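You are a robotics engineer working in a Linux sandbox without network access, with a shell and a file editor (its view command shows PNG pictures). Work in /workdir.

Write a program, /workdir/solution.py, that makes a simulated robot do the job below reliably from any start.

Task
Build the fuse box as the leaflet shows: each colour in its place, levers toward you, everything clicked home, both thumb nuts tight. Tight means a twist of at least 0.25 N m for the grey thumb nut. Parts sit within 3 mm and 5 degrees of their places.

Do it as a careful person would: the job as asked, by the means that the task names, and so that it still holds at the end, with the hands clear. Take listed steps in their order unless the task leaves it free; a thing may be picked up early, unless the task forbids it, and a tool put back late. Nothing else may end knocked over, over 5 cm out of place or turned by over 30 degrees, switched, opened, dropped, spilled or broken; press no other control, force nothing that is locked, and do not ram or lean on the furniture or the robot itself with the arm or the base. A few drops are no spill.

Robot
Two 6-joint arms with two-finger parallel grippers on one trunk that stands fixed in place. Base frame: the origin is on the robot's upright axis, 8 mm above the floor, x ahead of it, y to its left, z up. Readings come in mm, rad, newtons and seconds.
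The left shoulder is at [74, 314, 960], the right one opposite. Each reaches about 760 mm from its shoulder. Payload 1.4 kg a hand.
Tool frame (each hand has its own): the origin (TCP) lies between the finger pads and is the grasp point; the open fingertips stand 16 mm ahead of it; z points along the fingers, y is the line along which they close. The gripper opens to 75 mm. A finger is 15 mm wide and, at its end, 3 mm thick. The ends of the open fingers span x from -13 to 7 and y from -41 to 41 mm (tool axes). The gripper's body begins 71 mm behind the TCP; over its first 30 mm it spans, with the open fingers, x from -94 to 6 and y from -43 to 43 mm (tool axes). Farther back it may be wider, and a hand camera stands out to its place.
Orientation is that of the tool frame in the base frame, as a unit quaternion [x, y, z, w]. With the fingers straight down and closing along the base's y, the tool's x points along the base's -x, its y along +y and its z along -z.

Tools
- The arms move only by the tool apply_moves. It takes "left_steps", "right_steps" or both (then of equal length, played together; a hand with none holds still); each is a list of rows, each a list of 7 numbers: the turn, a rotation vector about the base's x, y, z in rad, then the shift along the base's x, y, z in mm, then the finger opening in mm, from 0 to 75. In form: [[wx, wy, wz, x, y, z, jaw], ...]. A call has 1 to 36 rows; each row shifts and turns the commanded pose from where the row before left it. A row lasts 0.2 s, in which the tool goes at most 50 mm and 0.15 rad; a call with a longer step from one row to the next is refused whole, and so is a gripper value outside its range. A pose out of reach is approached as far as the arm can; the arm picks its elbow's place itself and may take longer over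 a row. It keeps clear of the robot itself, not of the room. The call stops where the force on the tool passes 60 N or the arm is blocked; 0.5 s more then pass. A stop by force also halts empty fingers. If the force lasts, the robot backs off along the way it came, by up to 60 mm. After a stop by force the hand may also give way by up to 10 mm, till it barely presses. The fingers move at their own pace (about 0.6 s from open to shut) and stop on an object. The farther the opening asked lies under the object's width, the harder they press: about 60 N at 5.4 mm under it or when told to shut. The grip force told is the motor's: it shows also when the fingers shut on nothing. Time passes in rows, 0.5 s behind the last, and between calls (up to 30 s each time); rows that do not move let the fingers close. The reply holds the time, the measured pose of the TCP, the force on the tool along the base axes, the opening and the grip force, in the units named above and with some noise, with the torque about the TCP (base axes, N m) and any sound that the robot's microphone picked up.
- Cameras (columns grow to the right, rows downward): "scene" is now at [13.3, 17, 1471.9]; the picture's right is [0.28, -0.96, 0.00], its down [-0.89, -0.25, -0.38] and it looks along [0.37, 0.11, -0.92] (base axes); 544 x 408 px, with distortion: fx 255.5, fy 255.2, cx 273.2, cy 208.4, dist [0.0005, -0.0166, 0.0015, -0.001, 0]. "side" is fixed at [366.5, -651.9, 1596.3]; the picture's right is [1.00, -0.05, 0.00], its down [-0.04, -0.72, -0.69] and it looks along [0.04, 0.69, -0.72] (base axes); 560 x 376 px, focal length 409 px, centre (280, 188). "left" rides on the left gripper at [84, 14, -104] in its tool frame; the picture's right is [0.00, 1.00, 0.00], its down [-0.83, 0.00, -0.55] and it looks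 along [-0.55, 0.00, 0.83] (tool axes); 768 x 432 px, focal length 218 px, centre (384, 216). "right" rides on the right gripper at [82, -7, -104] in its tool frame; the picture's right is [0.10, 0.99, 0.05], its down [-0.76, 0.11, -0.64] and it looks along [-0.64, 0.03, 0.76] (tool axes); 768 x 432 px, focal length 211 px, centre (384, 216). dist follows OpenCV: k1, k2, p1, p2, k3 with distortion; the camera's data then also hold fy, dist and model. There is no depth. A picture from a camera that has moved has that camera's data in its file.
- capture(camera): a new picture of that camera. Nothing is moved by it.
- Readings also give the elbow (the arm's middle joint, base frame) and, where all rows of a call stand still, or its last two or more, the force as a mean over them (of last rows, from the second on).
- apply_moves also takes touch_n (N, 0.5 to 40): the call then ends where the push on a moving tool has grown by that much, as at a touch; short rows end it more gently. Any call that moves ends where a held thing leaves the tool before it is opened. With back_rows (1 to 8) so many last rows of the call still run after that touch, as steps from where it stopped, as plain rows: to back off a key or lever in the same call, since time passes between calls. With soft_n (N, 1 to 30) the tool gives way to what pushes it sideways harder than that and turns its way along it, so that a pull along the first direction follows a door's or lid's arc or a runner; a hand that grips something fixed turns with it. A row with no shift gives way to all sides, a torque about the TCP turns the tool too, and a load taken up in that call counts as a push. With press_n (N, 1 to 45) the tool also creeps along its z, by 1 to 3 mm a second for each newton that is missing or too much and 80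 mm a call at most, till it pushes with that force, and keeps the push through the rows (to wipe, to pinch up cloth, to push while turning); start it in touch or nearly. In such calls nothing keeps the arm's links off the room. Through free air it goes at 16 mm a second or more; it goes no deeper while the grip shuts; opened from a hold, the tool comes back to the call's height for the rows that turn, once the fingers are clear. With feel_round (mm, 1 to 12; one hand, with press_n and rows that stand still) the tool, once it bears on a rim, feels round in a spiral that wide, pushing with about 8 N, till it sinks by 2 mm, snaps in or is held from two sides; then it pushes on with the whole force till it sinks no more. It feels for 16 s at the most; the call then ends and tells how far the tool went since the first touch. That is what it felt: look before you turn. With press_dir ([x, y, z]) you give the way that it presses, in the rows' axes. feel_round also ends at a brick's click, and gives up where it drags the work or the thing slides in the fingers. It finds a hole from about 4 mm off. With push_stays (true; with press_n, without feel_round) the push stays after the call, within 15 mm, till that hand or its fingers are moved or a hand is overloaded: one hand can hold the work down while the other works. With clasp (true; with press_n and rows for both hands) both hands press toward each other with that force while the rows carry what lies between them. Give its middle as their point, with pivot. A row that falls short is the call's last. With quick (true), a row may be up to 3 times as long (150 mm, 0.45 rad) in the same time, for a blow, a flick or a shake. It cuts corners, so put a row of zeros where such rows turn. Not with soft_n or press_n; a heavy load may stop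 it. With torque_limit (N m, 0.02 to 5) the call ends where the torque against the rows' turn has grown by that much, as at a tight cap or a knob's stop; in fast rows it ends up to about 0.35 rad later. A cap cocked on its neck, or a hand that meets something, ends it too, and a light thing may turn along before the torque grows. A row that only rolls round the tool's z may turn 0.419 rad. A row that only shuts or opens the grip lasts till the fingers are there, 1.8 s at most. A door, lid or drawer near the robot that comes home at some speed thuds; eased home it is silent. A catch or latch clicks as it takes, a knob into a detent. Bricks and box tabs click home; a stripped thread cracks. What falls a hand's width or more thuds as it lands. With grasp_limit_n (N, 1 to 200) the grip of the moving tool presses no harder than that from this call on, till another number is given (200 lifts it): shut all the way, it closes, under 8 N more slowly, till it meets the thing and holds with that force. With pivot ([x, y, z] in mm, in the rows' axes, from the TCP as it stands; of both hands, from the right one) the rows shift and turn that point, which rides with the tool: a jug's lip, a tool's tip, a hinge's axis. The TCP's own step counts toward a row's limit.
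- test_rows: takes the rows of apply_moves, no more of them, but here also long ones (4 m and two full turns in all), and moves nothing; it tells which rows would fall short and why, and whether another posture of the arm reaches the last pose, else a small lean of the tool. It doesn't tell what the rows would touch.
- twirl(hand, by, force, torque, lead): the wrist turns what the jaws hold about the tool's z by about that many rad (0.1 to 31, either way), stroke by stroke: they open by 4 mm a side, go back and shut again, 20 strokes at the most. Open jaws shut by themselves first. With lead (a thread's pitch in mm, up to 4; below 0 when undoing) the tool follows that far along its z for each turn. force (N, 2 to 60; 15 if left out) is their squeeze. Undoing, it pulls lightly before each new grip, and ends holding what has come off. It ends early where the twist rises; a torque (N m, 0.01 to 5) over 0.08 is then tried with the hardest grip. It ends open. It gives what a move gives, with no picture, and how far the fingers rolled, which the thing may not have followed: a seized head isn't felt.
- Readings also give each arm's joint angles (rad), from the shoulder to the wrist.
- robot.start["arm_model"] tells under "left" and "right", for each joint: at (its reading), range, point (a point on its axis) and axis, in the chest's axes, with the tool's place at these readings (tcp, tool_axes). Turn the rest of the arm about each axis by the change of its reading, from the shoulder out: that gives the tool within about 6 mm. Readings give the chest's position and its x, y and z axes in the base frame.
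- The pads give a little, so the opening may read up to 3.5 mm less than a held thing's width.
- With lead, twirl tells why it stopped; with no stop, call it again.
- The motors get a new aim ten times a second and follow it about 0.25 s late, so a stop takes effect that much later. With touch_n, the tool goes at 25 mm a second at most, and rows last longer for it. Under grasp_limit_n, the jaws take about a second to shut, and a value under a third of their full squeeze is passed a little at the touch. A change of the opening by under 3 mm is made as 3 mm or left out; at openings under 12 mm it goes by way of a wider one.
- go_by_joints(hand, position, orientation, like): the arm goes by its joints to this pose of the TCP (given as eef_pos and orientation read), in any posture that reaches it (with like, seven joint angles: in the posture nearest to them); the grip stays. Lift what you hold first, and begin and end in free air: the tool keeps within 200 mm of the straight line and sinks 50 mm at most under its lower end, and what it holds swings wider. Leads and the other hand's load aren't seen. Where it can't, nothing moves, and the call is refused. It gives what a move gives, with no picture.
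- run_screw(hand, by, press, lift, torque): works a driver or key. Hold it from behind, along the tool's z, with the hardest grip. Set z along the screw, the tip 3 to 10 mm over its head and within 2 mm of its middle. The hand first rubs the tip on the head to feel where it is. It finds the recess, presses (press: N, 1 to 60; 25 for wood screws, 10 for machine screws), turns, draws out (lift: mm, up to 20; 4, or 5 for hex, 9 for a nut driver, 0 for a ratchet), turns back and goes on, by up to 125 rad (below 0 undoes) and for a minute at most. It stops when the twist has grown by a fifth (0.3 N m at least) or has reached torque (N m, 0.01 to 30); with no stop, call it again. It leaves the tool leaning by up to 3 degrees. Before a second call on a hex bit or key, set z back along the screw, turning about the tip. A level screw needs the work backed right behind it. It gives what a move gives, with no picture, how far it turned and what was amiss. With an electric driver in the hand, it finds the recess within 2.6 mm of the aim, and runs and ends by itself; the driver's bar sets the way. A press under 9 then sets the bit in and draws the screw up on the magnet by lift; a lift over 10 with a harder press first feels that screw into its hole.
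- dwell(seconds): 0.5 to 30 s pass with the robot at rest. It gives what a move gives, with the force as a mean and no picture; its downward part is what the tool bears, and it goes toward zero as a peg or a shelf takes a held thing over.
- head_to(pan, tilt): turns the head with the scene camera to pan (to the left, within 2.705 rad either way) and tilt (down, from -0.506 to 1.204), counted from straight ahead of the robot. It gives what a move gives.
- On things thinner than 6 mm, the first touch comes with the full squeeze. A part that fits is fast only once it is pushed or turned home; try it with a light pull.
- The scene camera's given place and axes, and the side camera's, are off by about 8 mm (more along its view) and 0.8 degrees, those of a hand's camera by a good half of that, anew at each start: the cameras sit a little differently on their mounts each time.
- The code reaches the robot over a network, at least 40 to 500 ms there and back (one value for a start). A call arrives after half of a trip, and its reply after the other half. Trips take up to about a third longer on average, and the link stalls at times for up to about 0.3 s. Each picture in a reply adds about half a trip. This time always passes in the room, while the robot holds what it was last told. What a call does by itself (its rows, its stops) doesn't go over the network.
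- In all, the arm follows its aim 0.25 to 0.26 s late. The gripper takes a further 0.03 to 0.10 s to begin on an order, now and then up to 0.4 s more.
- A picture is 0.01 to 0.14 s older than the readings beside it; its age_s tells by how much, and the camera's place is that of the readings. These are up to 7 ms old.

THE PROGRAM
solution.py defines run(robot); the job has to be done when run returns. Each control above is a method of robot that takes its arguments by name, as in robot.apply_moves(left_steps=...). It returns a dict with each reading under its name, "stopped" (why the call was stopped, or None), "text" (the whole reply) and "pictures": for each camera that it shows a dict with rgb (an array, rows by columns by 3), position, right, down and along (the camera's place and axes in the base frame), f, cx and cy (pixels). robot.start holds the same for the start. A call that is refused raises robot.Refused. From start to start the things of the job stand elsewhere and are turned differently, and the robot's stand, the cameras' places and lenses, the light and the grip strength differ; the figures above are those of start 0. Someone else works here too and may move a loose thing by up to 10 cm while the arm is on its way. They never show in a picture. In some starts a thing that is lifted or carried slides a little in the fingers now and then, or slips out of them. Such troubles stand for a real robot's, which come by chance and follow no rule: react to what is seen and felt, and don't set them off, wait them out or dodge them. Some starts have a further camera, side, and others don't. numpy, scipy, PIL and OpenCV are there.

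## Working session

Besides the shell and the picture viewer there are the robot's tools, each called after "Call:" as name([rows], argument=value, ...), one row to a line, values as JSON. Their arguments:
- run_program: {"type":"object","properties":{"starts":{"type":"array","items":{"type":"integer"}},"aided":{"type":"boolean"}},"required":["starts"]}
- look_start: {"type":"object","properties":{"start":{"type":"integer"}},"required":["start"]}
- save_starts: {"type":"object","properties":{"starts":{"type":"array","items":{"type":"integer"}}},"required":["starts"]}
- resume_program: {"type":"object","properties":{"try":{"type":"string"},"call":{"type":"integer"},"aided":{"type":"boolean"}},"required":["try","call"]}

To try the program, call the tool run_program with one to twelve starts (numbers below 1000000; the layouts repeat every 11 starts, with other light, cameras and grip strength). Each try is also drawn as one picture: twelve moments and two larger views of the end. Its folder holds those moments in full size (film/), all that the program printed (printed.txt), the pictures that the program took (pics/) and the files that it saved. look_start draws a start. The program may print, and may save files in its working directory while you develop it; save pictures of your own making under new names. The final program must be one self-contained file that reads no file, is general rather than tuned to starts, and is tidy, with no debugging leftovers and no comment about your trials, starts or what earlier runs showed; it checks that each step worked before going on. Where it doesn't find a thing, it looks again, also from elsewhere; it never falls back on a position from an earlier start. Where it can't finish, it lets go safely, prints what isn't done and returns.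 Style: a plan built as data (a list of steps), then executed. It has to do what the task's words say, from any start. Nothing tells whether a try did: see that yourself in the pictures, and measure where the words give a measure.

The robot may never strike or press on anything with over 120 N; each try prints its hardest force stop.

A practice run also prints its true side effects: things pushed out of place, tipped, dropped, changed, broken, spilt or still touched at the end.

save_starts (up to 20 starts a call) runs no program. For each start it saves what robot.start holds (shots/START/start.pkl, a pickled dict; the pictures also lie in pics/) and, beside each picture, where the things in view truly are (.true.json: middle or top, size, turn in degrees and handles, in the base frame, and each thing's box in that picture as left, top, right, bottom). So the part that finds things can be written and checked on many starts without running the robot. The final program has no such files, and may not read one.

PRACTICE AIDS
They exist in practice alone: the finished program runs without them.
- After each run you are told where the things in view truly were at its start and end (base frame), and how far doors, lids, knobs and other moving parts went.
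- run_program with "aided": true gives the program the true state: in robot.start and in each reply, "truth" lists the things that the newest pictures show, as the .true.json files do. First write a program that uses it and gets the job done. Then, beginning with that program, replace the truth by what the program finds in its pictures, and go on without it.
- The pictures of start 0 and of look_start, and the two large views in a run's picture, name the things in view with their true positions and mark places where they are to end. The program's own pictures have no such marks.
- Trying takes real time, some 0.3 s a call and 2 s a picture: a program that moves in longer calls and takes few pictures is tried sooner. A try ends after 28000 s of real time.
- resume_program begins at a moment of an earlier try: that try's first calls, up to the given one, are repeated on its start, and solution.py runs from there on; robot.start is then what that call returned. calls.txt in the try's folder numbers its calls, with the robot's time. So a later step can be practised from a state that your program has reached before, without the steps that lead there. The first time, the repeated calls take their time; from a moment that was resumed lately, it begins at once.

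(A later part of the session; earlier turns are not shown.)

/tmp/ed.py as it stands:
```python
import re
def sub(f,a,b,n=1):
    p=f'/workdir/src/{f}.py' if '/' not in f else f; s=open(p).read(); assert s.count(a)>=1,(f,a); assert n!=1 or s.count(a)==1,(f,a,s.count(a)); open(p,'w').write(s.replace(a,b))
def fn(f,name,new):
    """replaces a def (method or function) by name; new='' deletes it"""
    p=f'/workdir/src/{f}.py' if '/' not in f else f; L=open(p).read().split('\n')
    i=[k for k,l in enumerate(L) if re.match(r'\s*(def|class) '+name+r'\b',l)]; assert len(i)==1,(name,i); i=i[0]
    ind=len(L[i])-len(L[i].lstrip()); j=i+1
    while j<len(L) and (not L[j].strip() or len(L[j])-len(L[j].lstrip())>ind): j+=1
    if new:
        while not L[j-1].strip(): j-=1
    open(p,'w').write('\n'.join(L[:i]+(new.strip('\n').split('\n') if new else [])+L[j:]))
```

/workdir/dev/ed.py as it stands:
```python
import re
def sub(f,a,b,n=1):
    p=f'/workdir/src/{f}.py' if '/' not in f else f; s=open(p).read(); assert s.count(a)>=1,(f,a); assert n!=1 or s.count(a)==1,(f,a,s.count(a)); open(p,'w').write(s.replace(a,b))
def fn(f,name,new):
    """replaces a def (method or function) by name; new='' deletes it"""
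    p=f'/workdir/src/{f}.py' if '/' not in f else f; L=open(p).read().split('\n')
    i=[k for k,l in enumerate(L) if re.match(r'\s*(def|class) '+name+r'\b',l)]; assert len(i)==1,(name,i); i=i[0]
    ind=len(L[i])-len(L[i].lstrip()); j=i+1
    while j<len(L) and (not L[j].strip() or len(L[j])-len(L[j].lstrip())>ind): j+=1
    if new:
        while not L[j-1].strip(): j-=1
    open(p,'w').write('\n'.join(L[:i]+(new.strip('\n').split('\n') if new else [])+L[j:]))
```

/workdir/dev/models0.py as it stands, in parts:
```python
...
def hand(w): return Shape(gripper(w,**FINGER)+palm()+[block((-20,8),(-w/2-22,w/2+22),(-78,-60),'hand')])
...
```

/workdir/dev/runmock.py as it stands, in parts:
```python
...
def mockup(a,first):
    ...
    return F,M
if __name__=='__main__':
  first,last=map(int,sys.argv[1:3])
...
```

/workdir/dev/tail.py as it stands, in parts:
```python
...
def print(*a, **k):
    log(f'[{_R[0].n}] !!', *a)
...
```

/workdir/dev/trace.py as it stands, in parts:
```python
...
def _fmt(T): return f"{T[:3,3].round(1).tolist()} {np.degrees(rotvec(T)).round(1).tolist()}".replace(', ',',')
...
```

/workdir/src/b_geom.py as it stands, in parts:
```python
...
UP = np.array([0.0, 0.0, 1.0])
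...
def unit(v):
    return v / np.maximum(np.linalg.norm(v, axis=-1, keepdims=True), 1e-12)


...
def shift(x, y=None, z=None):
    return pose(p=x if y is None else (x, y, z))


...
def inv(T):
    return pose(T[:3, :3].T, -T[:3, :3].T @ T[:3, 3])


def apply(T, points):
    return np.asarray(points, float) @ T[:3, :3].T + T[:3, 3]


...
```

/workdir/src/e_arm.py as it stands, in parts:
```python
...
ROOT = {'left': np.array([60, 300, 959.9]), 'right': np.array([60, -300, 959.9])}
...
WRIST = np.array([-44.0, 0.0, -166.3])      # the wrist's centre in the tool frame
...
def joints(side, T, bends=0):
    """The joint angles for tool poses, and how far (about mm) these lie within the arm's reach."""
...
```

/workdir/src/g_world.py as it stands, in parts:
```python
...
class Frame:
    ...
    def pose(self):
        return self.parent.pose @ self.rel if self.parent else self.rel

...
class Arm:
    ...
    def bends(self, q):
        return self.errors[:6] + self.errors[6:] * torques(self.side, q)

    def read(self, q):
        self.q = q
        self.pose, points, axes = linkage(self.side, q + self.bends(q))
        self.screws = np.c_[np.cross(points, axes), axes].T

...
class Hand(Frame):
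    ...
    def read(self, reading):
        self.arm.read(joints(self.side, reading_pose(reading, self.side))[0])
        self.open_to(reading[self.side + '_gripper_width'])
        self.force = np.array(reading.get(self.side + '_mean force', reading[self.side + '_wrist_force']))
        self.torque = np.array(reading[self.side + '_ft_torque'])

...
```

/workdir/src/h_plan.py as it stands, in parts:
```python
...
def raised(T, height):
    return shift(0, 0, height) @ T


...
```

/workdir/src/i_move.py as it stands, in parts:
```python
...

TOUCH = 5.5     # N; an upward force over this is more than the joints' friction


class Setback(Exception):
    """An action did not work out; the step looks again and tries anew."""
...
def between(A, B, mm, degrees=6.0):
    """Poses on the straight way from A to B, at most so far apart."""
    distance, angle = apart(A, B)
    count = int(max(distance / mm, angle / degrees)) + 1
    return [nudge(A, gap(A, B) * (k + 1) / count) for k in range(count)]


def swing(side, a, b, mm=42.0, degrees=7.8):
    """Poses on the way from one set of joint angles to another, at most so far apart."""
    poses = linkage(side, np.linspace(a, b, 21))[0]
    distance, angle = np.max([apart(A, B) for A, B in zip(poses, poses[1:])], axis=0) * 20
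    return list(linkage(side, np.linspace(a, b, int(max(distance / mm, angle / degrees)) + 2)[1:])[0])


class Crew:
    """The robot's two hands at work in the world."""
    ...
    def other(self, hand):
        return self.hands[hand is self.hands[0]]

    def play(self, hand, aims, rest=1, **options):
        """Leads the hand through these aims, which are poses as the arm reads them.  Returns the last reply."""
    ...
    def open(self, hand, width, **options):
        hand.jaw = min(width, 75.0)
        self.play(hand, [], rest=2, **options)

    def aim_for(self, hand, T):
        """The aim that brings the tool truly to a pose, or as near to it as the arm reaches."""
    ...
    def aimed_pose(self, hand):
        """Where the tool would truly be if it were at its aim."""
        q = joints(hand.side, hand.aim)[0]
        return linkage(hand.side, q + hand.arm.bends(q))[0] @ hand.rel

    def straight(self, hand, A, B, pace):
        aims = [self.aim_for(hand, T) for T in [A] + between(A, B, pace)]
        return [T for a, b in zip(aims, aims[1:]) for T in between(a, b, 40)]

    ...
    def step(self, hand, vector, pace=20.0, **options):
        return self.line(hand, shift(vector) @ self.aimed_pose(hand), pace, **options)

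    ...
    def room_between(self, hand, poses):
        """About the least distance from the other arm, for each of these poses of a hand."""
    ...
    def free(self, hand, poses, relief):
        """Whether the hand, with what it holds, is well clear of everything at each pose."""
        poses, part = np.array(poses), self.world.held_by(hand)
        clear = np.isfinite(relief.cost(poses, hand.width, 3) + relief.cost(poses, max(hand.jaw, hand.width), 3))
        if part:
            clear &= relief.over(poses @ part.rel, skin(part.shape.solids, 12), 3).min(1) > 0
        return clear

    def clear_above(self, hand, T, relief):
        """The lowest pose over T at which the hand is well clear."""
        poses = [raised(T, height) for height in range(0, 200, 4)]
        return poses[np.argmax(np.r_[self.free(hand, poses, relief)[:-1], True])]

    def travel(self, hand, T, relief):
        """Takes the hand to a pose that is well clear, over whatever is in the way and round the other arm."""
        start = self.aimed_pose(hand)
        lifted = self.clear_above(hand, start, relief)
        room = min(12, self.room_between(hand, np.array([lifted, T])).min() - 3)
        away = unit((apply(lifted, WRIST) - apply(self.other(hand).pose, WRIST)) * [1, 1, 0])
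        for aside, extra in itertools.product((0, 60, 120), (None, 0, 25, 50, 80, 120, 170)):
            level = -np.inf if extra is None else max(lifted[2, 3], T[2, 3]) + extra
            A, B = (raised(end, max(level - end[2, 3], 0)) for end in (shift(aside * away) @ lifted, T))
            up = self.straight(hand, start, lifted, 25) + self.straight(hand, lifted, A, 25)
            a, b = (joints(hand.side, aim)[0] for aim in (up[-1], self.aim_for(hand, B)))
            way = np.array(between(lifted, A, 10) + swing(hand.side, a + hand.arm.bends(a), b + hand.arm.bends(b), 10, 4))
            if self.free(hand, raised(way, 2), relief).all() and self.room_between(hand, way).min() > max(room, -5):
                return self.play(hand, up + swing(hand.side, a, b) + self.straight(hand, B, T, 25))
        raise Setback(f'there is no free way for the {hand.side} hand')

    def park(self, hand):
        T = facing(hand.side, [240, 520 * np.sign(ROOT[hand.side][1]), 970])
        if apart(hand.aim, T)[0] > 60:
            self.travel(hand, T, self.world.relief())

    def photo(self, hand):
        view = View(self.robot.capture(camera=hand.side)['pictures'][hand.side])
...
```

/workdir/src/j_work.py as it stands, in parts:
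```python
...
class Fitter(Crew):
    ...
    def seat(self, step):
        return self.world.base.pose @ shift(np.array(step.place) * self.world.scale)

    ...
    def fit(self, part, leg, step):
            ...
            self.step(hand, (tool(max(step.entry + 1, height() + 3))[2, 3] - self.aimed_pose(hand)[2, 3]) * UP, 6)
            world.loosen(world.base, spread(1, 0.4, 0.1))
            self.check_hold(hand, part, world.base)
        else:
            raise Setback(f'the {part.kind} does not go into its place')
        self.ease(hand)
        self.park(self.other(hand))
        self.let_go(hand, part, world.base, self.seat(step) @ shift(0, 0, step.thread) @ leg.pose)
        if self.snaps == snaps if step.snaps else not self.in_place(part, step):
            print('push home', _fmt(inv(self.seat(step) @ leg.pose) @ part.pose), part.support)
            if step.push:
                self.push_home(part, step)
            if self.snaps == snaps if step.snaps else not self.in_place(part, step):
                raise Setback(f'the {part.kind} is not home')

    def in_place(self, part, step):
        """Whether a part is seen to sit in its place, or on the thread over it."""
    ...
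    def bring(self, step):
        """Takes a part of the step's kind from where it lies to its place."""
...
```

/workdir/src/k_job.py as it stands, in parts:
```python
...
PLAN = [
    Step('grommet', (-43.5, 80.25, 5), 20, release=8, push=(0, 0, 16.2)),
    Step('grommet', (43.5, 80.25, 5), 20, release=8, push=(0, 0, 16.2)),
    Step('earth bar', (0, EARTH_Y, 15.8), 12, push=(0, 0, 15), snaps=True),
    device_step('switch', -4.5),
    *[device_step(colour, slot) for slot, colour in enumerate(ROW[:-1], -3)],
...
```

```bash
cd /workdir && cut -c1-170 /tmp/m8.txt; echo; cut -c1-170 /tmp/m6.txt | awk '!s[$0]++'
```

```text
[0] orange pick c2.8 l at[6,0,54] yy z[-0.3,0.0,-1.0] sl0 lean15
[0] orange fit c0.0
   off [0.0,-0.3,-0.0] [0.2,0.1,0.1] sup 0.73 base [-0.0,-0.0,0.0] [0.0,-0.0,-0.0]
[0] blue busbar pick c9.1 l at[0,0,8] yy z[0.3,0.0,-1.0] sl10 lean15
[0] blue busbar fit c0.0
   off [0.4,-0.2,0.0] [0.1,-0.1,-0.0] sup 0.65 base [0.0,-0.0,-0.0] [-0.0,-0.0,0.0]
[0] brown busbar pick c4.2 l at[0,0,9] yy z[0.0,0.0,-1.0] sl10 lean3
[0] brown busbar fit c0.0
   off [0.2,-0.2,-0.1] [-0.0,0.0,-0.2] sup 0.75 base [-0.0,-0.0,0.0] [-0.0,-0.0,0.0]
[0] cover pick c6.0 l at[-116,-30,53] yx z[0.0,0.5,-0.9] sl0 lean30
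[0] cover fit c0.0
   off [0.3,0.2,0.1] [-0.0,-0.0,0.1] sup 0.68 base [0.0,-0.0,-0.0] [-0.0,-0.0,-0.0]
[0] strip pick c3.1 l at[0,0,10] yy z[0.0,0.0,-1.0] sl0 lean0
[0] strip fit c0.0
   off [-0.5,0.0,-0.1] [0.0,0.0,0.0] sup 0.77 base [0.1,-0.0,0.0] [0.0,-0.0,0.0]
[0] nut pick c2.3 l at[0,0,12] yy z[0.5,0.0,-0.9] sl0 lean27
[0] nut fit c0.0
push home [-4.7,1.0,3.8] [-0.4,-0.5,18.6] 0.6016163024643165
nut: the nut is not home
[0] nut pick c1.7 l at[0,0,12] yy z[0.0,0.0,-1.0] sl0 lean1
[0] nut fit c0.0
push home [3.3,-0.1,4.2] [-0.3,-0.9,10.1] 0.6604804381608127
nut: the nut is not home
[0] nut pick c2.3 l at[0,0,12] yy z[-0.3,0.0,-1.0] sl0 lean16
[0] nut fit c0.0
   off [0.5,-0.3,4.5] [0.2,-0.2,-0.1] sup 0.67 base [0.0,0.0,-0.0] [-0.0,-0.0,0.0]
stroke left [540.  367.5] [-2.2,0.0,21.3] [0.0,175.0,0.0]
nut 0.0 [0. 0. 0.] [0. 0. 0.] 26.6 None [-0.1,-0.1,1.2] [-0.1,1.0,-179.9] 0.74 [0.1,0.0,-0.0] [-0.0,-0.0,0.0]
nut 0.0 [0. 0. 0.] [0. 0. 0.] 26.400000000000002 None [0.4,-0.0,-0.1] [1.8,1.4,179.9] 0.71 [0.1,0.0,-0.0] [-0.0,-0.0,0.0]
nut 0.0 [0. 0. 0.] [0. 0. 0.] 26.200000000000003 torque [0.0,-0.2,0.6] [-1.0,-1.6,179.8] 0.73 [0.0,0.0,-0.0] [-0.0,-0.0,0.0]
final [0.5]
[0] nut pick c2.5 l at[0,0,12] yy z[0.5,0.0,-0.9] sl0 lean29
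[0] nut fit c0.0
push home [-4.4,1.2,3.2] [0.6,-0.7,36.0] 0.6433727298963965
nut: the nut is not home
[0] nut pick c2.1 l at[0,0,12] yy z[-0.3,0.0,-1.0] sl0 lean16
[0] nut fit c0.0
   off [-0.6,-1.8,3.4] [-1.3,0.1,-11.9] sup 0.66 base [0.0,-0.0,-0.0] [-0.0,-0.0,-0.0]
stroke left [510.  337.5] [-3.0,0.0,21.1] [0.0,170.0,0.0]
nut 0.0 [0. 0. 0.] [0. 0. 0.] 26.400000000000002 None [1.3,0.7,0.3] [-0.3,-0.7,-102.0] 0.72 [0.0,-0.0,-0.0] [-0.0,-0.0,0.0]
nut 0.0 [0. 0. 0.] [0. 0. 0.] 26.4 None [0.7,0.4,1.1] [3.7,0.0,-101.2] 0.73 [-0.1,-0.1,-0.0] [-0.0,-0.0,0.0]
nut 0.0 [0. 0. 0.] [0. 0. 0.] 26.200000000000003 torque [1.1,0.2,-0.3] [0.1,1.4,-101.4] 0.69 [0.0,-0.0,-0.0] [-0.0,-0.0,-0.0]
final [0.5]
start 14_8 calls 267 pics 127 time 63

[0] orange pick c10.6 l at[0,0,55] yy z[-0.9,0.0,-0.5] sl0 lean30
[0] orange lay c0.0 [350.0,-220.0]
[0] orange pick c2.5 r at[6,0,55] yy z[-0.3,0.0,-1.0] sl0 lean15
[0] orange fit c0.0
   off [-0.0,0.1,0.0] [0.0,0.0,0.1] sup 0.82 base [-0.0,0.0,0.0] [0.0,-0.0,-0.0]
[0] blue busbar pick c17.0 l at[-48,0,10] yy z[0.3,0.0,-1.0] sl20 lean15
[0] blue busbar fit c0.0
   off [0.4,-0.1,0.1] [0.0,-0.1,0.0] sup 0.78 base [-0.0,0.0,0.0] [0.0,0.0,-0.0]
[0] brown busbar pick c12.6 l at[0,0,7] yy z[0.0,0.0,-1.0] sl20 lean1
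[0] brown busbar fit c0.0
brown busbar: there is no free way for the right hand
[0] brown busbar fit c0.4
FAILED brown busbar
[0] cover pick c24.2 r at[118,-12,55] yx z[0.0,-0.7,-0.7] sl0 lean45
[0] cover hand_over c0.0 l at[-118,-12,51] yx z[0.0,-0.0,-1.0] sl0.0 lean29
[0] cover fit c0.2
   off [0.4,0.1,-0.0] [0.0,0.1,0.1] sup 0.76 base [0.0,0.0,-0.0] [0.0,-0.0,0.0]
[0] strip pick c7.3 r at[-30,0,10] yy z[-0.5,0.0,-0.9] sl0 lean30
[0] strip fit c0.0
   off [-0.4,0.1,0.1] [0.0,-0.1,0.0] sup 0.74 base [-0.0,0.0,-0.0] [0.0,-0.0,0.0]
[0] nut pick c2.2 l at[0,0,12] yy z[-0.5,0.0,-0.9] sl0 lean26
[0] nut fit c0.0
push home [4.9,-0.4,5.0] [-0.6,-0.9,12.7] 0.6488731451404839
nut: the nut is not home
[0] nut pick c1.9 l at[0,0,12] yy z[0.3,0.0,-1.0] sl0 lean14
   off [0.4,0.9,6.7] [-0.4,0.3,-0.2] sup 0.65 base [0.0,-0.0,-0.0] [-0.0,-0.0,0.0]
stroke left [510.  337.5] [-3.0,0.0,21.1] [0.0,170.0,0.0]
nut 0.0 [0. 0. 0.] [0. 0. 0.] 26.8 None [1.4,2.5,4.7] [-0.5,0.2,60.3] 0.65 [0.0,-0.0,-0.0] [-0.0,-0.0,0.0]
nut 0.0 [0. 0. 0.] [0. 0. 0.] 26.8 None [1.4,1.7,2.9] [6.2,-3.9,59.6] 0.53 [0.0,-0.1,-0.0] [-0.0,-0.0,0.1]
nut 0.0 [0. 0. 0.] [0. 0. 0.] 26.6 torque [1.5,1.2,1.3] [6.8,-5.5,59.4] 0.61 [0.0,-0.1,-0.0] [-0.0,-0.0,0.1]
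final [0.5]
[0] nut pick c3.8 l at[0,0,12] yy z[-0.7,0.0,-0.7] sl0 lean38
push home [7.1,-0.7,5.2] [-0.4,-0.5,-1.0] 0.5762353697784016
[0] nut pick c3.0 r at[0,0,12] yy z[-0.7,0.0,-0.7] sl0 lean45
push home [7.4,1.0,4.4] [0.0,2.0,7.0] 0.46010343681315086
[0] nut pick c3.0 r at[0,0,12] yy z[0.5,0.0,-0.9] sl0 lean32
   off [-0.1,1.0,7.1] [-0.6,-1.4,0.7] sup 0.59 base [-0.0,-0.0,-0.0] [-0.0,0.0,0.0]
stroke right [510.  427.5] [-6.1,0.0,19.1] [0.0,145.0,0.0]
nut 0.0 [0. 0. 0.] [0. 0. 0.] 26.800000000000004 None [-0.9,2.6,5.9] [-2.0,0.1,120.5] 0.54 [0.0,-0.0,-0.0] [-0.0,0.0,0.0]
nut 0.0 [0. 0. 0.] [0. 0. 0.] 26.8 None [-0.7,2.9,5.5] [-0.5,2.6,120.7] 0.63 [0.1,0.0,-0.0] [-0.0,0.0,0.0]
nut 0.0 [0. 0. 0.] [0. 0. 0.] 26.6 torque [-0.7,2.9,5.5] [-0.5,2.6,120.7] 0.1 [0.0,0.0,-0.0] [-0.0,0.0,0.0]
start 13_6 calls 311 pics 142 time 74
```

```bash
cd /workdir && cat > /tmp/t1.py <<'EOF'
import sys; sys.argv=['x']
__name__='x'
exec(open('/workdir/dev/runmock.py').read())
F,M=mockup('14_8',17); W=F.world; step=PLAN[17]
ol=Fitter.look
def look(self,hand,*t):
    v=ol(self,hand,*t)
    for p in W.parts:
        if p.kind=='nut' and isinstance(p.parent,Hand):
            tr=min((t for t in M.things if t[0]=='nut'),key=lambda t:np.linalg.norm(t[1][:3,3]-p.pose[:3,3]))[1]
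            S=M.B@shift(np.array(step.place)*M.scale)
            print(M.calls,hand.side,'est',_fmt(inv(F.seat(step))@p.pose),'true',_fmt(inv(S)@tr),round(p.support,2))
    return v
Fitter.look=look
og=Fitter.let_go
def lg(self,*a):
    og(self,*a); raise SystemExit
Fitter.let_go=lg
F.bring(step)
EOF
python3 /tmp/t1.py
```

```text
Traceback (most recent call last):
  File "/tmp/t1.py", line 3, in <module>
    exec(open('/workdir/dev/runmock.py').read())
    ~~~~^^^^^^^^^^^^^^^^^^^^^^^^^^^^^^^^^^^^^^^^
  File "<string>", line 2, in <module>
  File "<string>", line 3, in <module>
  File "/workdir/src/h_plan.py", line 168, in <module>
    @dataclass
     ^^^^^^^^^
AttributeError: 'NoneType' object has no attribute '__dict__'. Did you mean: '__dir__'?
```

```bash
cd /workdir && sed -i "s/^if __name__=='__main__':/if len(sys.argv)>3:/" dev/runmock.py && sed -i '2d' /tmp/t1.py && python3 /tmp/t1.py
```

```text
[0] nut pick c2.3 l at[0,0,12] yy z[0.5,0.0,-0.9] sl0 lean27
7 left est [-148.8,104.9,-58.9] [-3.1,2.1,114.5] true [-148.9,104.9,-59.0] [-2.8,-1.3,-5.4] 0.73
[0] nut fit c0.0
8 left est [0.5,0.4,23.0] [-0.3,0.0,89.9] true [0.4,0.5,22.9] [-0.1,-0.1,-30.0] 0.65
10 right est [0.0,-1.1,19.5] [0.1,0.0,90.2] true [-0.1,-1.1,19.4] [0.0,0.2,-29.7] 0.68
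10 left est [0.0,-1.1,19.5] [0.1,0.1,90.2] true [-0.1,-1.1,19.4] [0.0,0.2,-29.7] 0.64
12 right est [0.1,-0.4,16.4] [-0.2,-0.1,90.0] true [0.1,-0.4,16.3] [-0.0,-0.1,-30.0] 0.68
12 left est [0.2,-0.4,16.4] [-0.2,-0.0,89.9] true [0.1,-0.4,16.3] [-0.0,-0.1,-30.0] 0.65
16 right est [-0.2,0.4,6.0] [-0.2,-0.2,89.9] true [-0.3,0.4,6.0] [0.1,-0.2,-30.0] 0.67
16 left est [-0.2,0.4,6.0] [-0.2,-0.2,89.9] true [-0.3,0.4,6.0] [0.1,-0.2,-30.0] 0.68
```

```bash
cd /workdir && cat > /tmp/t2.py <<'EOF'
import sys; sys.argv=['x']
exec(open('/workdir/dev/runmock.py').read())
F,M=mockup('13_6',14); W=F.world
import traceback
ot=Crew.travel
def travel(self,hand,T,relief):
    try: return ot(self,hand,T,relief)
    except Setback:
        traceback.print_stack(limit=4)
        start=self.aimed_pose(hand); lifted=self.clear_above(hand,start,relief)
        print(hand.side,_fmt(start),_fmt(lifted),_fmt(T),self.room_between(hand,np.array([lifted,T])),_fmt(self.other(hand).pose))
        a,b=(joints(hand.side,self.aim_for(hand,X))[0] for X in (lifted,T)); print(np.degrees(a).round(),np.degrees(b).round())
        way=np.array(swing(hand.side,a+hand.arm.bends(a),b+hand.arm.bends(b),30,10))
        print(self.free(hand,raised(way,2),relief).astype(int),self.room_between(hand,way).round())
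        raise SystemExit
Crew.travel=travel
F.bring(PLAN[14])
EOF
python3 /tmp/t2.py
```

```text
[0] brown busbar pick c12.6 l at[0,0,7] yy z[0.0,0.0,-1.0] sl20 lean1
[0] brown busbar fit c0.0
right [309.5,30.1,852.3] [-104.4,107.7,-0.6] [309.5,30.1,852.3] [-104.4,107.7,-0.6] [240.0,-520.0,970.0] [77.1,162.7,-0.0] [ 51.299 421.928] [447.5,65.1,814.5] [-114.2,-138.9,-0.3]
[ 59.  20. 114.  16.  98. -31.] [-51.  12.  93.  75.  90.  -0.]
[1 1 1 1 1 1 1 1 1 1 1 1 1 1 1 1 1 1 1 1 1 1 1 1 1 1] [ 28.  10.  -2.  -7.  -5.   6.  23.  46.  70.  97. 124. 152. 179. 207. 234. 261. 287. 313. 338. 362. 385. 401. 406. 412. 417. 422.]  File "<string>", line 17, in g
  File "/workdir/src/j_work.py", line 177, in fit
    self.park(self.other(hand))
  File "/workdir/src/i_move.py", line 153, in park
    self.travel(hand, T, self.world.relief())
  File "/tmp/t2.py", line 9, in travel
    traceback.print_stack(limit=4)
```

```bash
cd /workdir && cp -r src bak/src_04 && cat > /tmp/e.py <<'EOF'
exec(open('/workdir/dev/ed.py').read())
fn('i_move','travel','''    def travel(self, hand, T, relief):
        """Takes the hand to a pose that is well clear, over whatever is in the way and round the other arm."""
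        start = self.aimed_pose(hand)
        lifted = self.clear_above(hand, start, relief)
        rooms = self.room_between(hand, np.array([lifted, T]))

        def detour(end, room, inward, aside, level):
            wrist = apply(end, WRIST)
            ways = unit(np.array([ROOT[hand.side] - wrist, wrist - apply(self.other(hand).pose, WRIST)]) * [1, 1, 0])
            return shift([inward, aside] @ ways * (room < 200) + max(level - end[2, 3], 0) * UP) @ end

        for sideways, extra in itertools.product(DETOURS, (-np.inf, 0, 25, 50, 80, 120, 170)):
            level = max(lifted[2, 3], T[2, 3]) + extra
            A, B = (detour(end, room, *sideways, level) for end, room in zip((lifted, T), rooms))
            up = self.straight(hand, start, lifted, 25) + self.straight(hand, lifted, A, 25)
            a, b = (joints(hand.side, aim)[0] for aim in (up[-1], self.aim_for(hand, B)))
            way = swing(hand.side, a + hand.arm.bends(a), b + hand.arm.bends(b), 10, 4)
            way = np.array(between(lifted, A, 10) + way + between(B, T, 10)[:-1])
            if self.room_between(hand, way).min() > np.clip(rooms.min() - 3, -5, 12) and self.free(hand, raised(way, 2), relief).all():
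                return self.play(hand, up + swing(hand.side, a, b) + self.straight(hand, B, T, 25))
        raise Setback(f'there is no free way for the {hand.side} hand')
''')
sub('i_move',"TOUCH = 5.5     # N; an upward force over this is more than the joints' friction\n","TOUCH = 5.5     # N; an upward force over this is more than the joints' friction\nDETOURS = [(0, 0), (60, 0), (0, 60), (60, 60), (120, 0), (0, 120), (120, 60)]   # toward the arm's root, away from the other hand\n")
EOF
python3 /tmp/e.py && python3 /tmp/t2.py; cat dev/build.py dev/tail.py
```

```text
[0] brown busbar pick c12.6 l at[0,0,7] yy z[0.0,0.0,-1.0] sl20 lean1
[0] brown busbar fit c0.0
   off [-0.2,0.7,-0.1] [-0.0,0.0,-0.3] sup 0.75 base [0.0,0.0,-0.0] [-0.0,-0.0,-0.0]
"""build.py [final] | [exp file] [run start call]"""
import sys, glob, base64
src = ''.join(open(f).read() for f in sorted(glob.glob('/workdir/src/*.py'), key=lambda f: f.replace('_', ' ')))
a = sys.argv[1:]
if a != ['final']:
    for n in ('rec', 'trace', 'ckpt', 'tail'): src += open(f'/workdir/dev/{n}.py').read()
    src += '\n' + open(f'/workdir/exp/{a[0]}.py').read()
    resume = None
    if len(a) > 1:
        f = glob.glob(f'/workdir/runs/{int(a[1]):03d}_start{a[2]}*/ck{int(a[3]):04d}_*.bin')[0]; print(f)
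        resume = (int(a[3]), base64.b64encode(open(f, 'rb').read()))
    src += f'\nRESUME = {resume!r}\n'
compile(src, 'solution.py', 'exec'); open('/workdir/solution.py', 'w').write(src); print(len(src))

def _hooks():
    look = Crew.look
    def look2(self, hand, *a, **k):
        v = look(self, hand, *a, **k); W = self.world
        self.robot.note(cam=v.pose, gain=hand.gain, palette=hand.palette, scale=W.scale, leaflet=W.leaflet_rel,
                        things=[(t.kind, t.pose, t.shown, t.support, getattr(t.parent, 'side', None)) for t in W.known()],
                        hands={h.side: (h.pose, h.width) for h in self.hands})
        return v
    Crew.look = look2
    def wrap(name):
        f = getattr(Fitter, name)
        def g(self, *a, **k):
            open(f'ck{self.robot.n - 1:04d}_{name}.bin', 'wb').write(dump_state(self))
            return f(self, *a, **k)
        setattr(Fitter, name, g)
    for n in CHECKPOINTS:
        if hasattr(Fitter, n): wrap(n)
CHECKPOINTS = ('pick', 'lay', 'hand_over', 'fit', 'tighten', 'push_home', 'drag')
_hooks()
_run = run
import builtins
_R = [None]
def print(*a, **k):
    log(f'[{_R[0].n}] !!', *a)
def say(*a):
    log('##', *a); builtins.print(*a)
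def run(robot):
    R = Rec(robot); t = _time.process_time(); _TR[0] = open('trace.txt', 'w'); _R[0] = R
    try:
        if RESUME:
            R.n = RESUME[0] + 1; F = load_state(base64.b64decode(RESUME[1]), R)
        else:
            F = Fitter(R); F.survey(); open(f'ck{R.n - 1:04d}_survey.bin', 'wb').write(dump_state(F))
            log('missing', [p.kind for p in F.world.parts if p.rel is None], f'scale {F.world.scale:.3f}')
        experiment(F)
    except BaseException:
        say(traceback.format_exc()[-700:])
    say(f'calls {R.n} cpu {_time.process_time() - t:.0f}'); R.flush()
```

```bash
cd /workdir && cat > /tmp/e.py <<'EOF'
exec(open('/workdir/dev/ed.py').read())
sub('j_work',"""            if self.snaps == snaps if step.snaps else not self.in_place(part, step):
                raise""","""            if not step.thread and (self.snaps == snaps if step.snaps else not self.in_place(part, step)):
                raise""")
EOF
python3 /tmp/e.py && python3 dev/build.py all
```

```text
122972
```

Call:
run_program(starts=[6,8,0,1,3], aided=true)

```text
start 6: the program ran to its end; ended at 391 s after 200 calls; force stops 0; side effects: none; picture: runs/015_start6/film.png
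truly, at the start (base frame, mm): cable grommet middle [470.0, -217.0, 750.0], turned 25.0 degrees; cable grommet middle [501.0, -328.0, 750.0], turned -145.0 degrees; brown comb busbar middle [641.0, 88.0, 754.0], turned 93.0 degrees; blue comb busbar middle [682.0, 110.0, 756.0], turned -79.0 degrees; fuse box cover middle [665.0, -181.0, 771.0], turned 99.0 degrees; green earth bar middle [465.0, -131.0, 749.0], turned -58.0 degrees; residual current switch middle [601.0, 426.0, 759.0], turned -17.0 degrees; twenty amp breaker middle [366.0, 446.0, 778.0], turned 104.0 degrees; sixteen amp breaker middle [418.0, 238.0, 777.0], turned -115.0 degrees; ten amp breaker middle [522.0, 362.0, 777.0], turned 82.0 degrees; sixteen amp breaker middle [515.0, 255.0, 777.0], turned 110.0 degrees; twenty amp breaker middle [464.0, 405.0, 778.0], turned -82.0 degrees; ten amp breaker middle [512.0, 315.0, 777.0], turned 101.0 degrees; sixteen amp breaker middle [412.0, 290.0, 777.0], turned -87.0 degrees; two amp breaker middle [387.0, 333.0, 776.0], turned 120.0 degrees; night rate contactor middle [345.0, 373.0, 750.0], turned -173.0 degrees
truly, at the end (base frame, mm): cable grommet middle [543.0, 132.0, 755.0], turned -71.0 degrees; cable grommet middle [340.0, -18.0, 741.0], turned -139.0 degrees; brown comb busbar middle [641.0, 88.0, 754.0], turned 93.0 degrees; blue comb busbar middle [682.0, 110.0, 756.0], turned -79.0 degrees; fuse box cover middle [665.0, -181.0, 771.0], turned 99.0 degrees; green earth bar middle [465.0, -131.0, 749.0], turned -58.0 degrees; residual current switch middle [601.0, 426.0, 759.0], turned -17.0 degrees; twenty amp breaker middle [366.0, 446.0, 778.0], turned 104.0 degrees; sixteen amp breaker middle [418.0, 238.0, 777.0], turned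 -115.0 degrees; ten amp breaker middle [522.0, 362.0, 777.0], turned 82.0 degrees; sixteen amp breaker middle [515.0, 255.0, 777.0], turned 110.0 degrees; twenty amp breaker middle [464.0, 405.0, 778.0], turned -82.0 degrees; ten amp breaker middle [512.0, 315.0, 777.0], turned 101.0 degrees; sixteen amp breaker middle [412.0, 290.0, 777.0], turned -87.0 degrees; two amp breaker middle [387.0, 333.0, 776.0], turned 120.0 degrees; night rate contactor middle [345.0, 373.0, 750.0], turned -172.0 degrees
failed grommet 201
calls 201 cpu 71

start 8: the program ran to its end; ended at 601 s after 314 calls; force stops 0; side effects: fb way2 is still touched; picture: runs/015_start8/film.png
truly, at the start (base frame, mm): cable grommet middle [409.0, -84.0, 762.0], turned -88.0 degrees; cable grommet middle [382.0, -140.0, 759.0], turned 176.0 degrees; brown comb busbar middle [595.0, 280.0, 763.0], turned -97.0 degrees; blue comb busbar middle [644.0, 245.0, 768.0], turned -84.0 degrees; fuse box cover middle [601.0, -93.0, 783.0], turned -86.0 degrees; green earth bar middle [397.0, 6.0, 759.0], turned -89.0 degrees; residual current switch middle [462.0, 648.0, 771.0], turned 119.0 degrees; twenty amp breaker middle [514.0, 451.0, 789.0], turned -73.0 degrees; sixteen amp breaker middle [388.0, 408.0, 789.0], turned -92.0 degrees; ten amp breaker middle [360.0, 593.0, 788.0], turned -102.0 degrees; sixteen amp breaker middle [385.0, 495.0, 789.0], turned -100.0 degrees; twenty amp breaker middle [486.0, 503.0, 789.0], turned -84.0 degrees; ten amp breaker middle [376.0, 447.0, 788.0], turned 96.0 degrees; sixteen amp breaker middle [365.0, 544.0, 789.0], turned -80.0 degrees; two amp breaker middle [518.0, 398.0, 788.0], turned 109.0 degrees; night rate contactor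 middle [499.0, 556.0, 787.0], turned -89.0 degrees
truly, at the end (base frame, mm): cable grommet middle [535.0, 277.0, 770.0], turned -84.0 degrees; cable grommet middle [545.0, 190.0, 770.0], turned 96.0 degrees; brown comb busbar middle [595.0, 280.0, 763.0], turned -97.0 degrees; blue comb busbar middle [644.0, 245.0, 768.0], turned -84.0 degrees; fuse box cover middle [601.0, -93.0, 783.0], turned -86.0 degrees; green earth bar middle [398.0, 218.0, 781.0], turned 96.0 degrees; residual current switch middle [450.0, 304.0, 799.0], turned -84.0 degrees; twenty amp breaker middle [514.0, 451.0, 789.0], turned -73.0 degrees; sixteen amp breaker middle [455.0, 260.0, 799.0], turned -84.0 degrees; ten amp breaker middle [360.0, 593.0, 788.0], turned -102.0 degrees; sixteen amp breaker middle [385.0, 495.0, 789.0], turned -100.0 degrees; twenty amp breaker middle [453.0, 277.0, 799.0], turned -84.0 degrees; ten amp breaker middle [376.0, 447.0, 788.0], turned 96.0 degrees; sixteen amp breaker middle [365.0, 544.0, 789.0], turned -80.0 degrees; two amp breaker middle [518.0, 398.0, 788.0], turned 109.0 degrees; night rate contactor middle [499.0, 556.0, 787.0], turned -89.0 degrees
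failed blue 315
calls 315 cpu 82

start 0: the program ran to its end; ended at 85 s after 41 calls; force stops 0; side effects: none; picture: runs/015_start0/film.png
truly, at the start (base frame, mm): cable grommet middle [435.0, -151.0, 750.0], turned 117.0 degrees; cable grommet middle [461.0, -268.0, 741.0], turned -26.0 degrees; brown comb busbar middle [597.0, 217.0, 753.0], turned 118.0 degrees; blue comb busbar middle [587.0, 359.0, 744.0], turned 92.0 degrees; fuse box cover middle [619.0, -78.0, 770.0], turned 101.0 degrees; green earth bar middle [427.0, -87.0, 747.0], turned 10.0 degrees; residual current switch middle [570.0, 560.0, 758.0], turned 60.0 degrees; twenty amp breaker middle [334.0, 525.0, 776.0], turned 100.0 degrees; sixteen amp breaker middle [385.0, 324.0, 776.0], turned 95.0 degrees; ten amp breaker middle [444.0, 520.0, 776.0], turned -90.0 degrees; sixteen amp breaker middle [354.0, 379.0, 776.0], turned -81.0 degrees; twenty amp breaker middle [457.0, 445.0, 776.0], turned -77.0 degrees; ten amp breaker middle [330.0, 482.0, 776.0], turned 88.0 degrees; sixteen amp breaker middle [469.0, 375.0, 776.0], turned 102.0 degrees; two amp breaker middle [450.0, 409.0, 775.0], turned -73.0 degrees; night rate contactor middle [352.0, 430.0, 775.0], turned 106.0 degrees
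truly, at the end (base frame, mm): cable grommet middle [435.0, -151.0, 750.0], turned 117.0 degrees; cable grommet middle [461.0, -268.0, 741.0], turned -26.0 degrees; brown comb busbar middle [597.0, 217.0, 753.0], turned 118.0 degrees; blue comb busbar middle [587.0, 359.0, 744.0], turned 92.0 degrees; fuse box cover middle [619.0, -78.0, 770.0], turned 101.0 degrees; green earth bar middle [427.0, -87.0, 747.0], turned 10.0 degrees; residual current switch middle [570.0, 560.0, 758.0], turned 60.0 degrees; twenty amp breaker middle [334.0, 525.0, 776.0], turned 100.0 degrees; sixteen amp breaker middle [385.0, 324.0, 776.0], turned 95.0 degrees; ten amp breaker middle [444.0, 520.0, 776.0], turned -90.0 degrees; sixteen amp breaker middle [354.0, 379.0, 776.0], turned -81.0 degrees; twenty amp breaker middle [457.0, 445.0, 776.0], turned -77.0 degrees; ten amp breaker middle [330.0, 482.0, 776.0], turned 88.0 degrees; sixteen amp breaker middle [469.0, 375.0, 776.0], turned 102.0 degrees; two amp breaker middle [450.0, 409.0, 775.0], turned -73.0 degrees; night rate contactor middle [352.0, 430.0, 775.0], turned 106.0 degrees
failed grommet 42
calls 42 cpu 54

start 1: the program ran to its end; ended at 202 s after 96 calls; force stops 0; side effects: none; picture: runs/015_start1/film.png
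truly, at the start (base frame, mm): cable grommet middle [428.0, -105.0, 751.0], turned 107.0 degrees; cable grommet middle [538.0, -176.0, 751.0], turned -116.0 degrees; brown comb busbar middle [645.0, 428.0, 736.0], turned 101.0 degrees; blue comb busbar middle [648.0, 246.0, 757.0], turned 104.0 degrees; fuse box cover middle [624.0, -45.0, 772.0], turned 97.0 degrees; green earth bar middle [417.0, 7.0, 750.0], turned -86.0 degrees; residual current switch middle [491.0, 668.0, 760.0], turned 128.0 degrees; twenty amp breaker middle [361.0, 394.0, 778.0], turned 109.0 degrees; sixteen amp breaker middle [465.0, 421.0, 778.0], turned -61.0 degrees; ten amp breaker middle [461.0, 466.0, 777.0], turned 107.0 degrees; sixteen amp breaker middle [348.0, 498.0, 778.0], turned -97.0 degrees; twenty amp breaker middle [485.0, 513.0, 778.0], turned 98.0 degrees; ten amp breaker middle [464.0, 554.0, 777.0], turned 108.0 degrees; sixteen amp breaker middle [357.0, 449.0, 778.0], turned -80.0 degrees; two amp breaker middle [345.0, 584.0, 777.0], turned 47.0 degrees; night rate contactor middle [280.0, 528.0, 749.0], turned -170.0 degrees
truly, at the end (base frame, mm): cable grommet middle [428.0, -105.0, 751.0], turned 107.0 degrees; cable grommet middle [527.0, 288.0, 759.0], turned -80.0 degrees; brown comb busbar middle [645.0, 428.0, 736.0], turned 101.0 degrees; blue comb busbar middle [648.0, 246.0, 757.0], turned 104.0 degrees; fuse box cover middle [624.0, -45.0, 772.0], turned 97.0 degrees; green earth bar middle [417.0, 7.0, 750.0], turned -86.0 degrees; residual current switch middle [491.0, 668.0, 760.0], turned 128.0 degrees; twenty amp breaker middle [361.0, 394.0, 778.0], turned 109.0 degrees; sixteen amp breaker middle [465.0, 421.0, 778.0], turned -61.0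 degrees; ten amp breaker middle [461.0, 466.0, 777.0], turned 107.0 degrees; sixteen amp breaker middle [348.0, 498.0, 778.0], turned -97.0 degrees; twenty amp breaker middle [485.0, 513.0, 778.0], turned 98.0 degrees; ten amp breaker middle [464.0, 554.0, 777.0], turned 108.0 degrees; sixteen amp breaker middle [357.0, 449.0, 778.0], turned -80.0 degrees; two amp breaker middle [345.0, 584.0, 777.0], turned 47.0 degrees; night rate contactor middle [280.0, 528.0, 749.0], turned -170.0 degrees
failed grommet 97
calls 97 cpu 68

start 3: the program ran to its end; ended at 156 s after 59 calls; force stops 1, the hardest at 64 N; side effects: fb grommet1 is still touched; picture: runs/015_start3/film.png
truly, at the start (base frame, mm): cable grommet middle [361.0, -408.0, 751.0], turned -108.0 degrees; cable grommet middle [482.0, -541.0, 743.0], turned 160.0 degrees; brown comb busbar middle [634.0, -120.0, 757.0], turned -100.0 degrees; blue comb busbar middle [657.0, -143.0, 746.0], turned 80.0 degrees; fuse box cover middle [555.0, -375.0, 771.0], turned 79.0 degrees; green earth bar middle [374.0, -330.0, 749.0], turned 168.0 degrees; residual current switch middle [740.0, 267.0, 760.0], turned 111.0 degrees; twenty amp breaker middle [592.0, 111.0, 777.0], turned -88.0 degrees; sixteen amp breaker middle [502.0, 209.0, 777.0], turned 97.0 degrees; ten amp breaker middle [510.0, 291.0, 776.0], turned -107.0 degrees; sixteen amp breaker middle [499.0, 175.0, 777.0], turned -86.0 degrees; twenty amp breaker middle [598.0, 161.0, 777.0], turned 68.0 degrees; ten amp breaker middle [503.0, 136.0, 776.0], turned -80.0 degrees; sixteen amp breaker middle [482.0, 60.0, 777.0], turned -112.0 degrees; two amp breaker middle [609.0, 55.0, 776.0], turned -69.0 degrees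; night rate contactor middle [616.0, 221.0, 775.0], turned 98.0 degrees
truly, at the end (base frame, mm): cable grommet middle [328.0, -217.0, 766.0], turned 115.0 degrees; cable grommet middle [482.0, -541.0, 743.0], turned 160.0 degrees; brown comb busbar middle [634.0, -120.0, 757.0], turned -100.0 degrees; blue comb busbar middle [657.0, -143.0, 746.0], turned 80.0 degrees; fuse box cover middle [555.0, -375.0, 771.0], turned 79.0 degrees; green earth bar middle [374.0, -330.0, 749.0], turned 168.0 degrees; residual current switch middle [740.0, 267.0, 760.0], turned 115.0 degrees; twenty amp breaker middle [592.0, 111.0, 777.0], turned -88.0 degrees; sixteen amp breaker middle [502.0, 209.0, 777.0], turned 97.0 degrees; ten amp breaker middle [510.0, 291.0, 776.0], turned -107.0 degrees; sixteen amp breaker middle [499.0, 175.0, 777.0], turned -86.0 degrees; twenty amp breaker middle [598.0, 161.0, 777.0], turned 68.0 degrees; ten amp breaker middle [503.0, 136.0, 776.0], turned -80.0 degrees; sixteen amp breaker middle [482.0, 60.0, 777.0], turned -112.0 degrees; two amp breaker middle [609.0, 55.0, 776.0], turned -69.0 degrees; night rate contactor middle [616.0, 221.0, 775.0], turned 98.0 degrees
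failed grommet 60
calls 60 cpu 59
```

```bash
cd /workdir; for s in 6 8 0 1 3; do echo "== $s"; cut -c1-150 runs/015_start$s/trace.txt | head -42; done
```

```text
== 6
missing [] scale 1.033
[42] grommet pick c9.7 r at[0,0,8] yy z[0.0,0.0,-1.0] sl0 lean3
[52] grommet lay c0.0 [330.0,0.0]
[60] grommet pick c2.9 l at[0,0,16] yy z[0.0,0.0,-1.0] sl0 lean0
[72] grommet fit c0.0
[127] !! grommet: the left arm stopped: out of reach
[127] grommet fit c1.2
[149] !! push home [3.5,8.3,0.6] [1.1,-0.1,0.3] 0.37550486058104726
[165] !! grommet: the grommet is not home
[165] grommet pick c9.8 r at[0,0,8] yy z[0.3,0.0,-1.0] sl0 lean15
[177] grommet lay c0.0 [330.0,-20.0]
[185] grommet pick c5.3 l at[0,0,18] yx z[0.0,0.3,-1.0] sl0 lean15
[191] !! grommet: the fingers do not get round the grommet
[191] grommet pick c5.4 l at[0,0,18] yx z[0.0,-0.3,-1.0] sl0 lean15
[196] !! grommet: the fingers do not get round the grommet
[196] grommet pick c7.8 l at[0,0,19] yx z[0.0,0.5,-0.9] sl0 lean30
[201] !! grommet: the fingers do not get round the grommet
## failed grommet 201
## calls 201 cpu 71
== 8
missing [] scale 1.015
[42] grommet pick c1.5 l at[0,0,8] yy z[0.3,0.0,-1.0] sl0 lean14
[55] grommet fit c0.0
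   off [0.2,-0.2,0.6] [-0.4,-0.7,-0.2] sup 0.49 base [-0.2,-0.0,0.0] [-0.2,-0.0,0.0]
[80] grommet pick c1.5 l at[0,0,8] yy z[0.3,0.0,-1.0] sl0 lean35
[90] grommet fit c0.0
   off [0.6,-0.8,0.2] [-0.1,-0.7,0.2] sup 0.43 base [-0.2,0.1,0.1] [-0.2,-0.0,0.1]
[111] earth bar pick c18.0 r at[-41,0,8] yz z[0.3,1.0,0.0] sl0 lean15
[123] earth bar hand_over c0.0 l at[15,0,7] yy z[0.0,0.0,-1.0] sl0.0 lean41
[142] earth bar fit c0.5
[176] !! push home [-0.4,-0.1,2.7] [-1.0,-0.2,-0.5] 0.4112898761399537
   off [-0.1,-0.4,1.3] [-2.5,-0.4,-0.6] sup 0.50 base [-0.2,0.1,0.1] [-0.2,-0.1,0.0]
[189] switch pick c3.1 l at[0,0,62] yy z[-0.7,0.0,-0.7] sl0 lean44
[202] switch fit c0.0
   off [2.2,-0.8,0.3] [-0.6,-1.6,-0.5] sup 0.44 base [-0.7,-0.0,0.1] [-0.2,-0.0,-0.0]
[230] red pick c2.7 l at[6,0,61] yy z[-0.3,0.0,-1.0] sl0 lean15
[242] red fit c0.0
   off [0.3,-0.1,-0.2] [0.0,-0.3,-0.2] sup 0.57 base [-0.8,0.1,0.1] [-0.2,-0.0,0.0]
[275] blue pick c1.9 l at[6,0,54] yy z[-0.3,0.0,-1.0] sl0 lean15
[285] blue fit c0.0
[315] !! blue: the left arm stopped: out of reach
[315] blue fit c0.5
[315] !! blue: there is no free way for the right hand
[315] blue fit c0.5
[315] !! blue: there is no free way for the right hand
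[315] blue fit c0.5
[315] !! blue: there is no free way for the right hand
[315] blue fit c0.5
[315] !! blue: there is no free way for the right hand
[315] blue fit c0.5
[315] !! blue: there is no free way for the right hand
[315] blue fit c0.5
[315] !! blue: there is no free way for the right hand
[315] blue fit c0.5
[315] !! blue: there is no free way for the right hand
[315] blue fit c0.5
[315] !! blue: there is no free way for the right hand
## failed blue 315
## calls 315 cpu 82
== 0
missing ['grommet'] scale 1.003
## failed grommet 42
## calls 42 cpu 54
== 1
missing [] scale 1.027
[42] grommet pick c11.7 r at[-10,0,15] yy z[0.7,0.0,-0.7] sl0 lean45
[53] grommet lay c0.0 [310.0,0.0]
[61] grommet pick c1.0 l at[0,0,8] yy z[-0.3,0.0,-1.0] sl0 lean14
[74] grommet fit c0.3
   off [-1.0,-0.3,1.2] [0.6,0.5,0.2] sup 0.51 base [0.2,0.3,0.0] [-0.1,0.1,0.1]
## failed grommet 97
## calls 97 cpu 68
== 3
missing [] scale 0.971
[42] grommet pick c5.4 r at[0,0,12] yy z[0.5,0.0,-0.9] sl0 lean29
[53] grommet fit c0.0
[55] !! grommet: the grommet sits another way round in the fingers
[55] grommet lay c40.6 [337.0,-197.0]
[60] !! grommet: the right arm stopped: stopped in row 11 (right hand): the force on the tool passed its limit at 64 N (the readings are from after th
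## failed grommet 60
## calls 60 cpu 59
```

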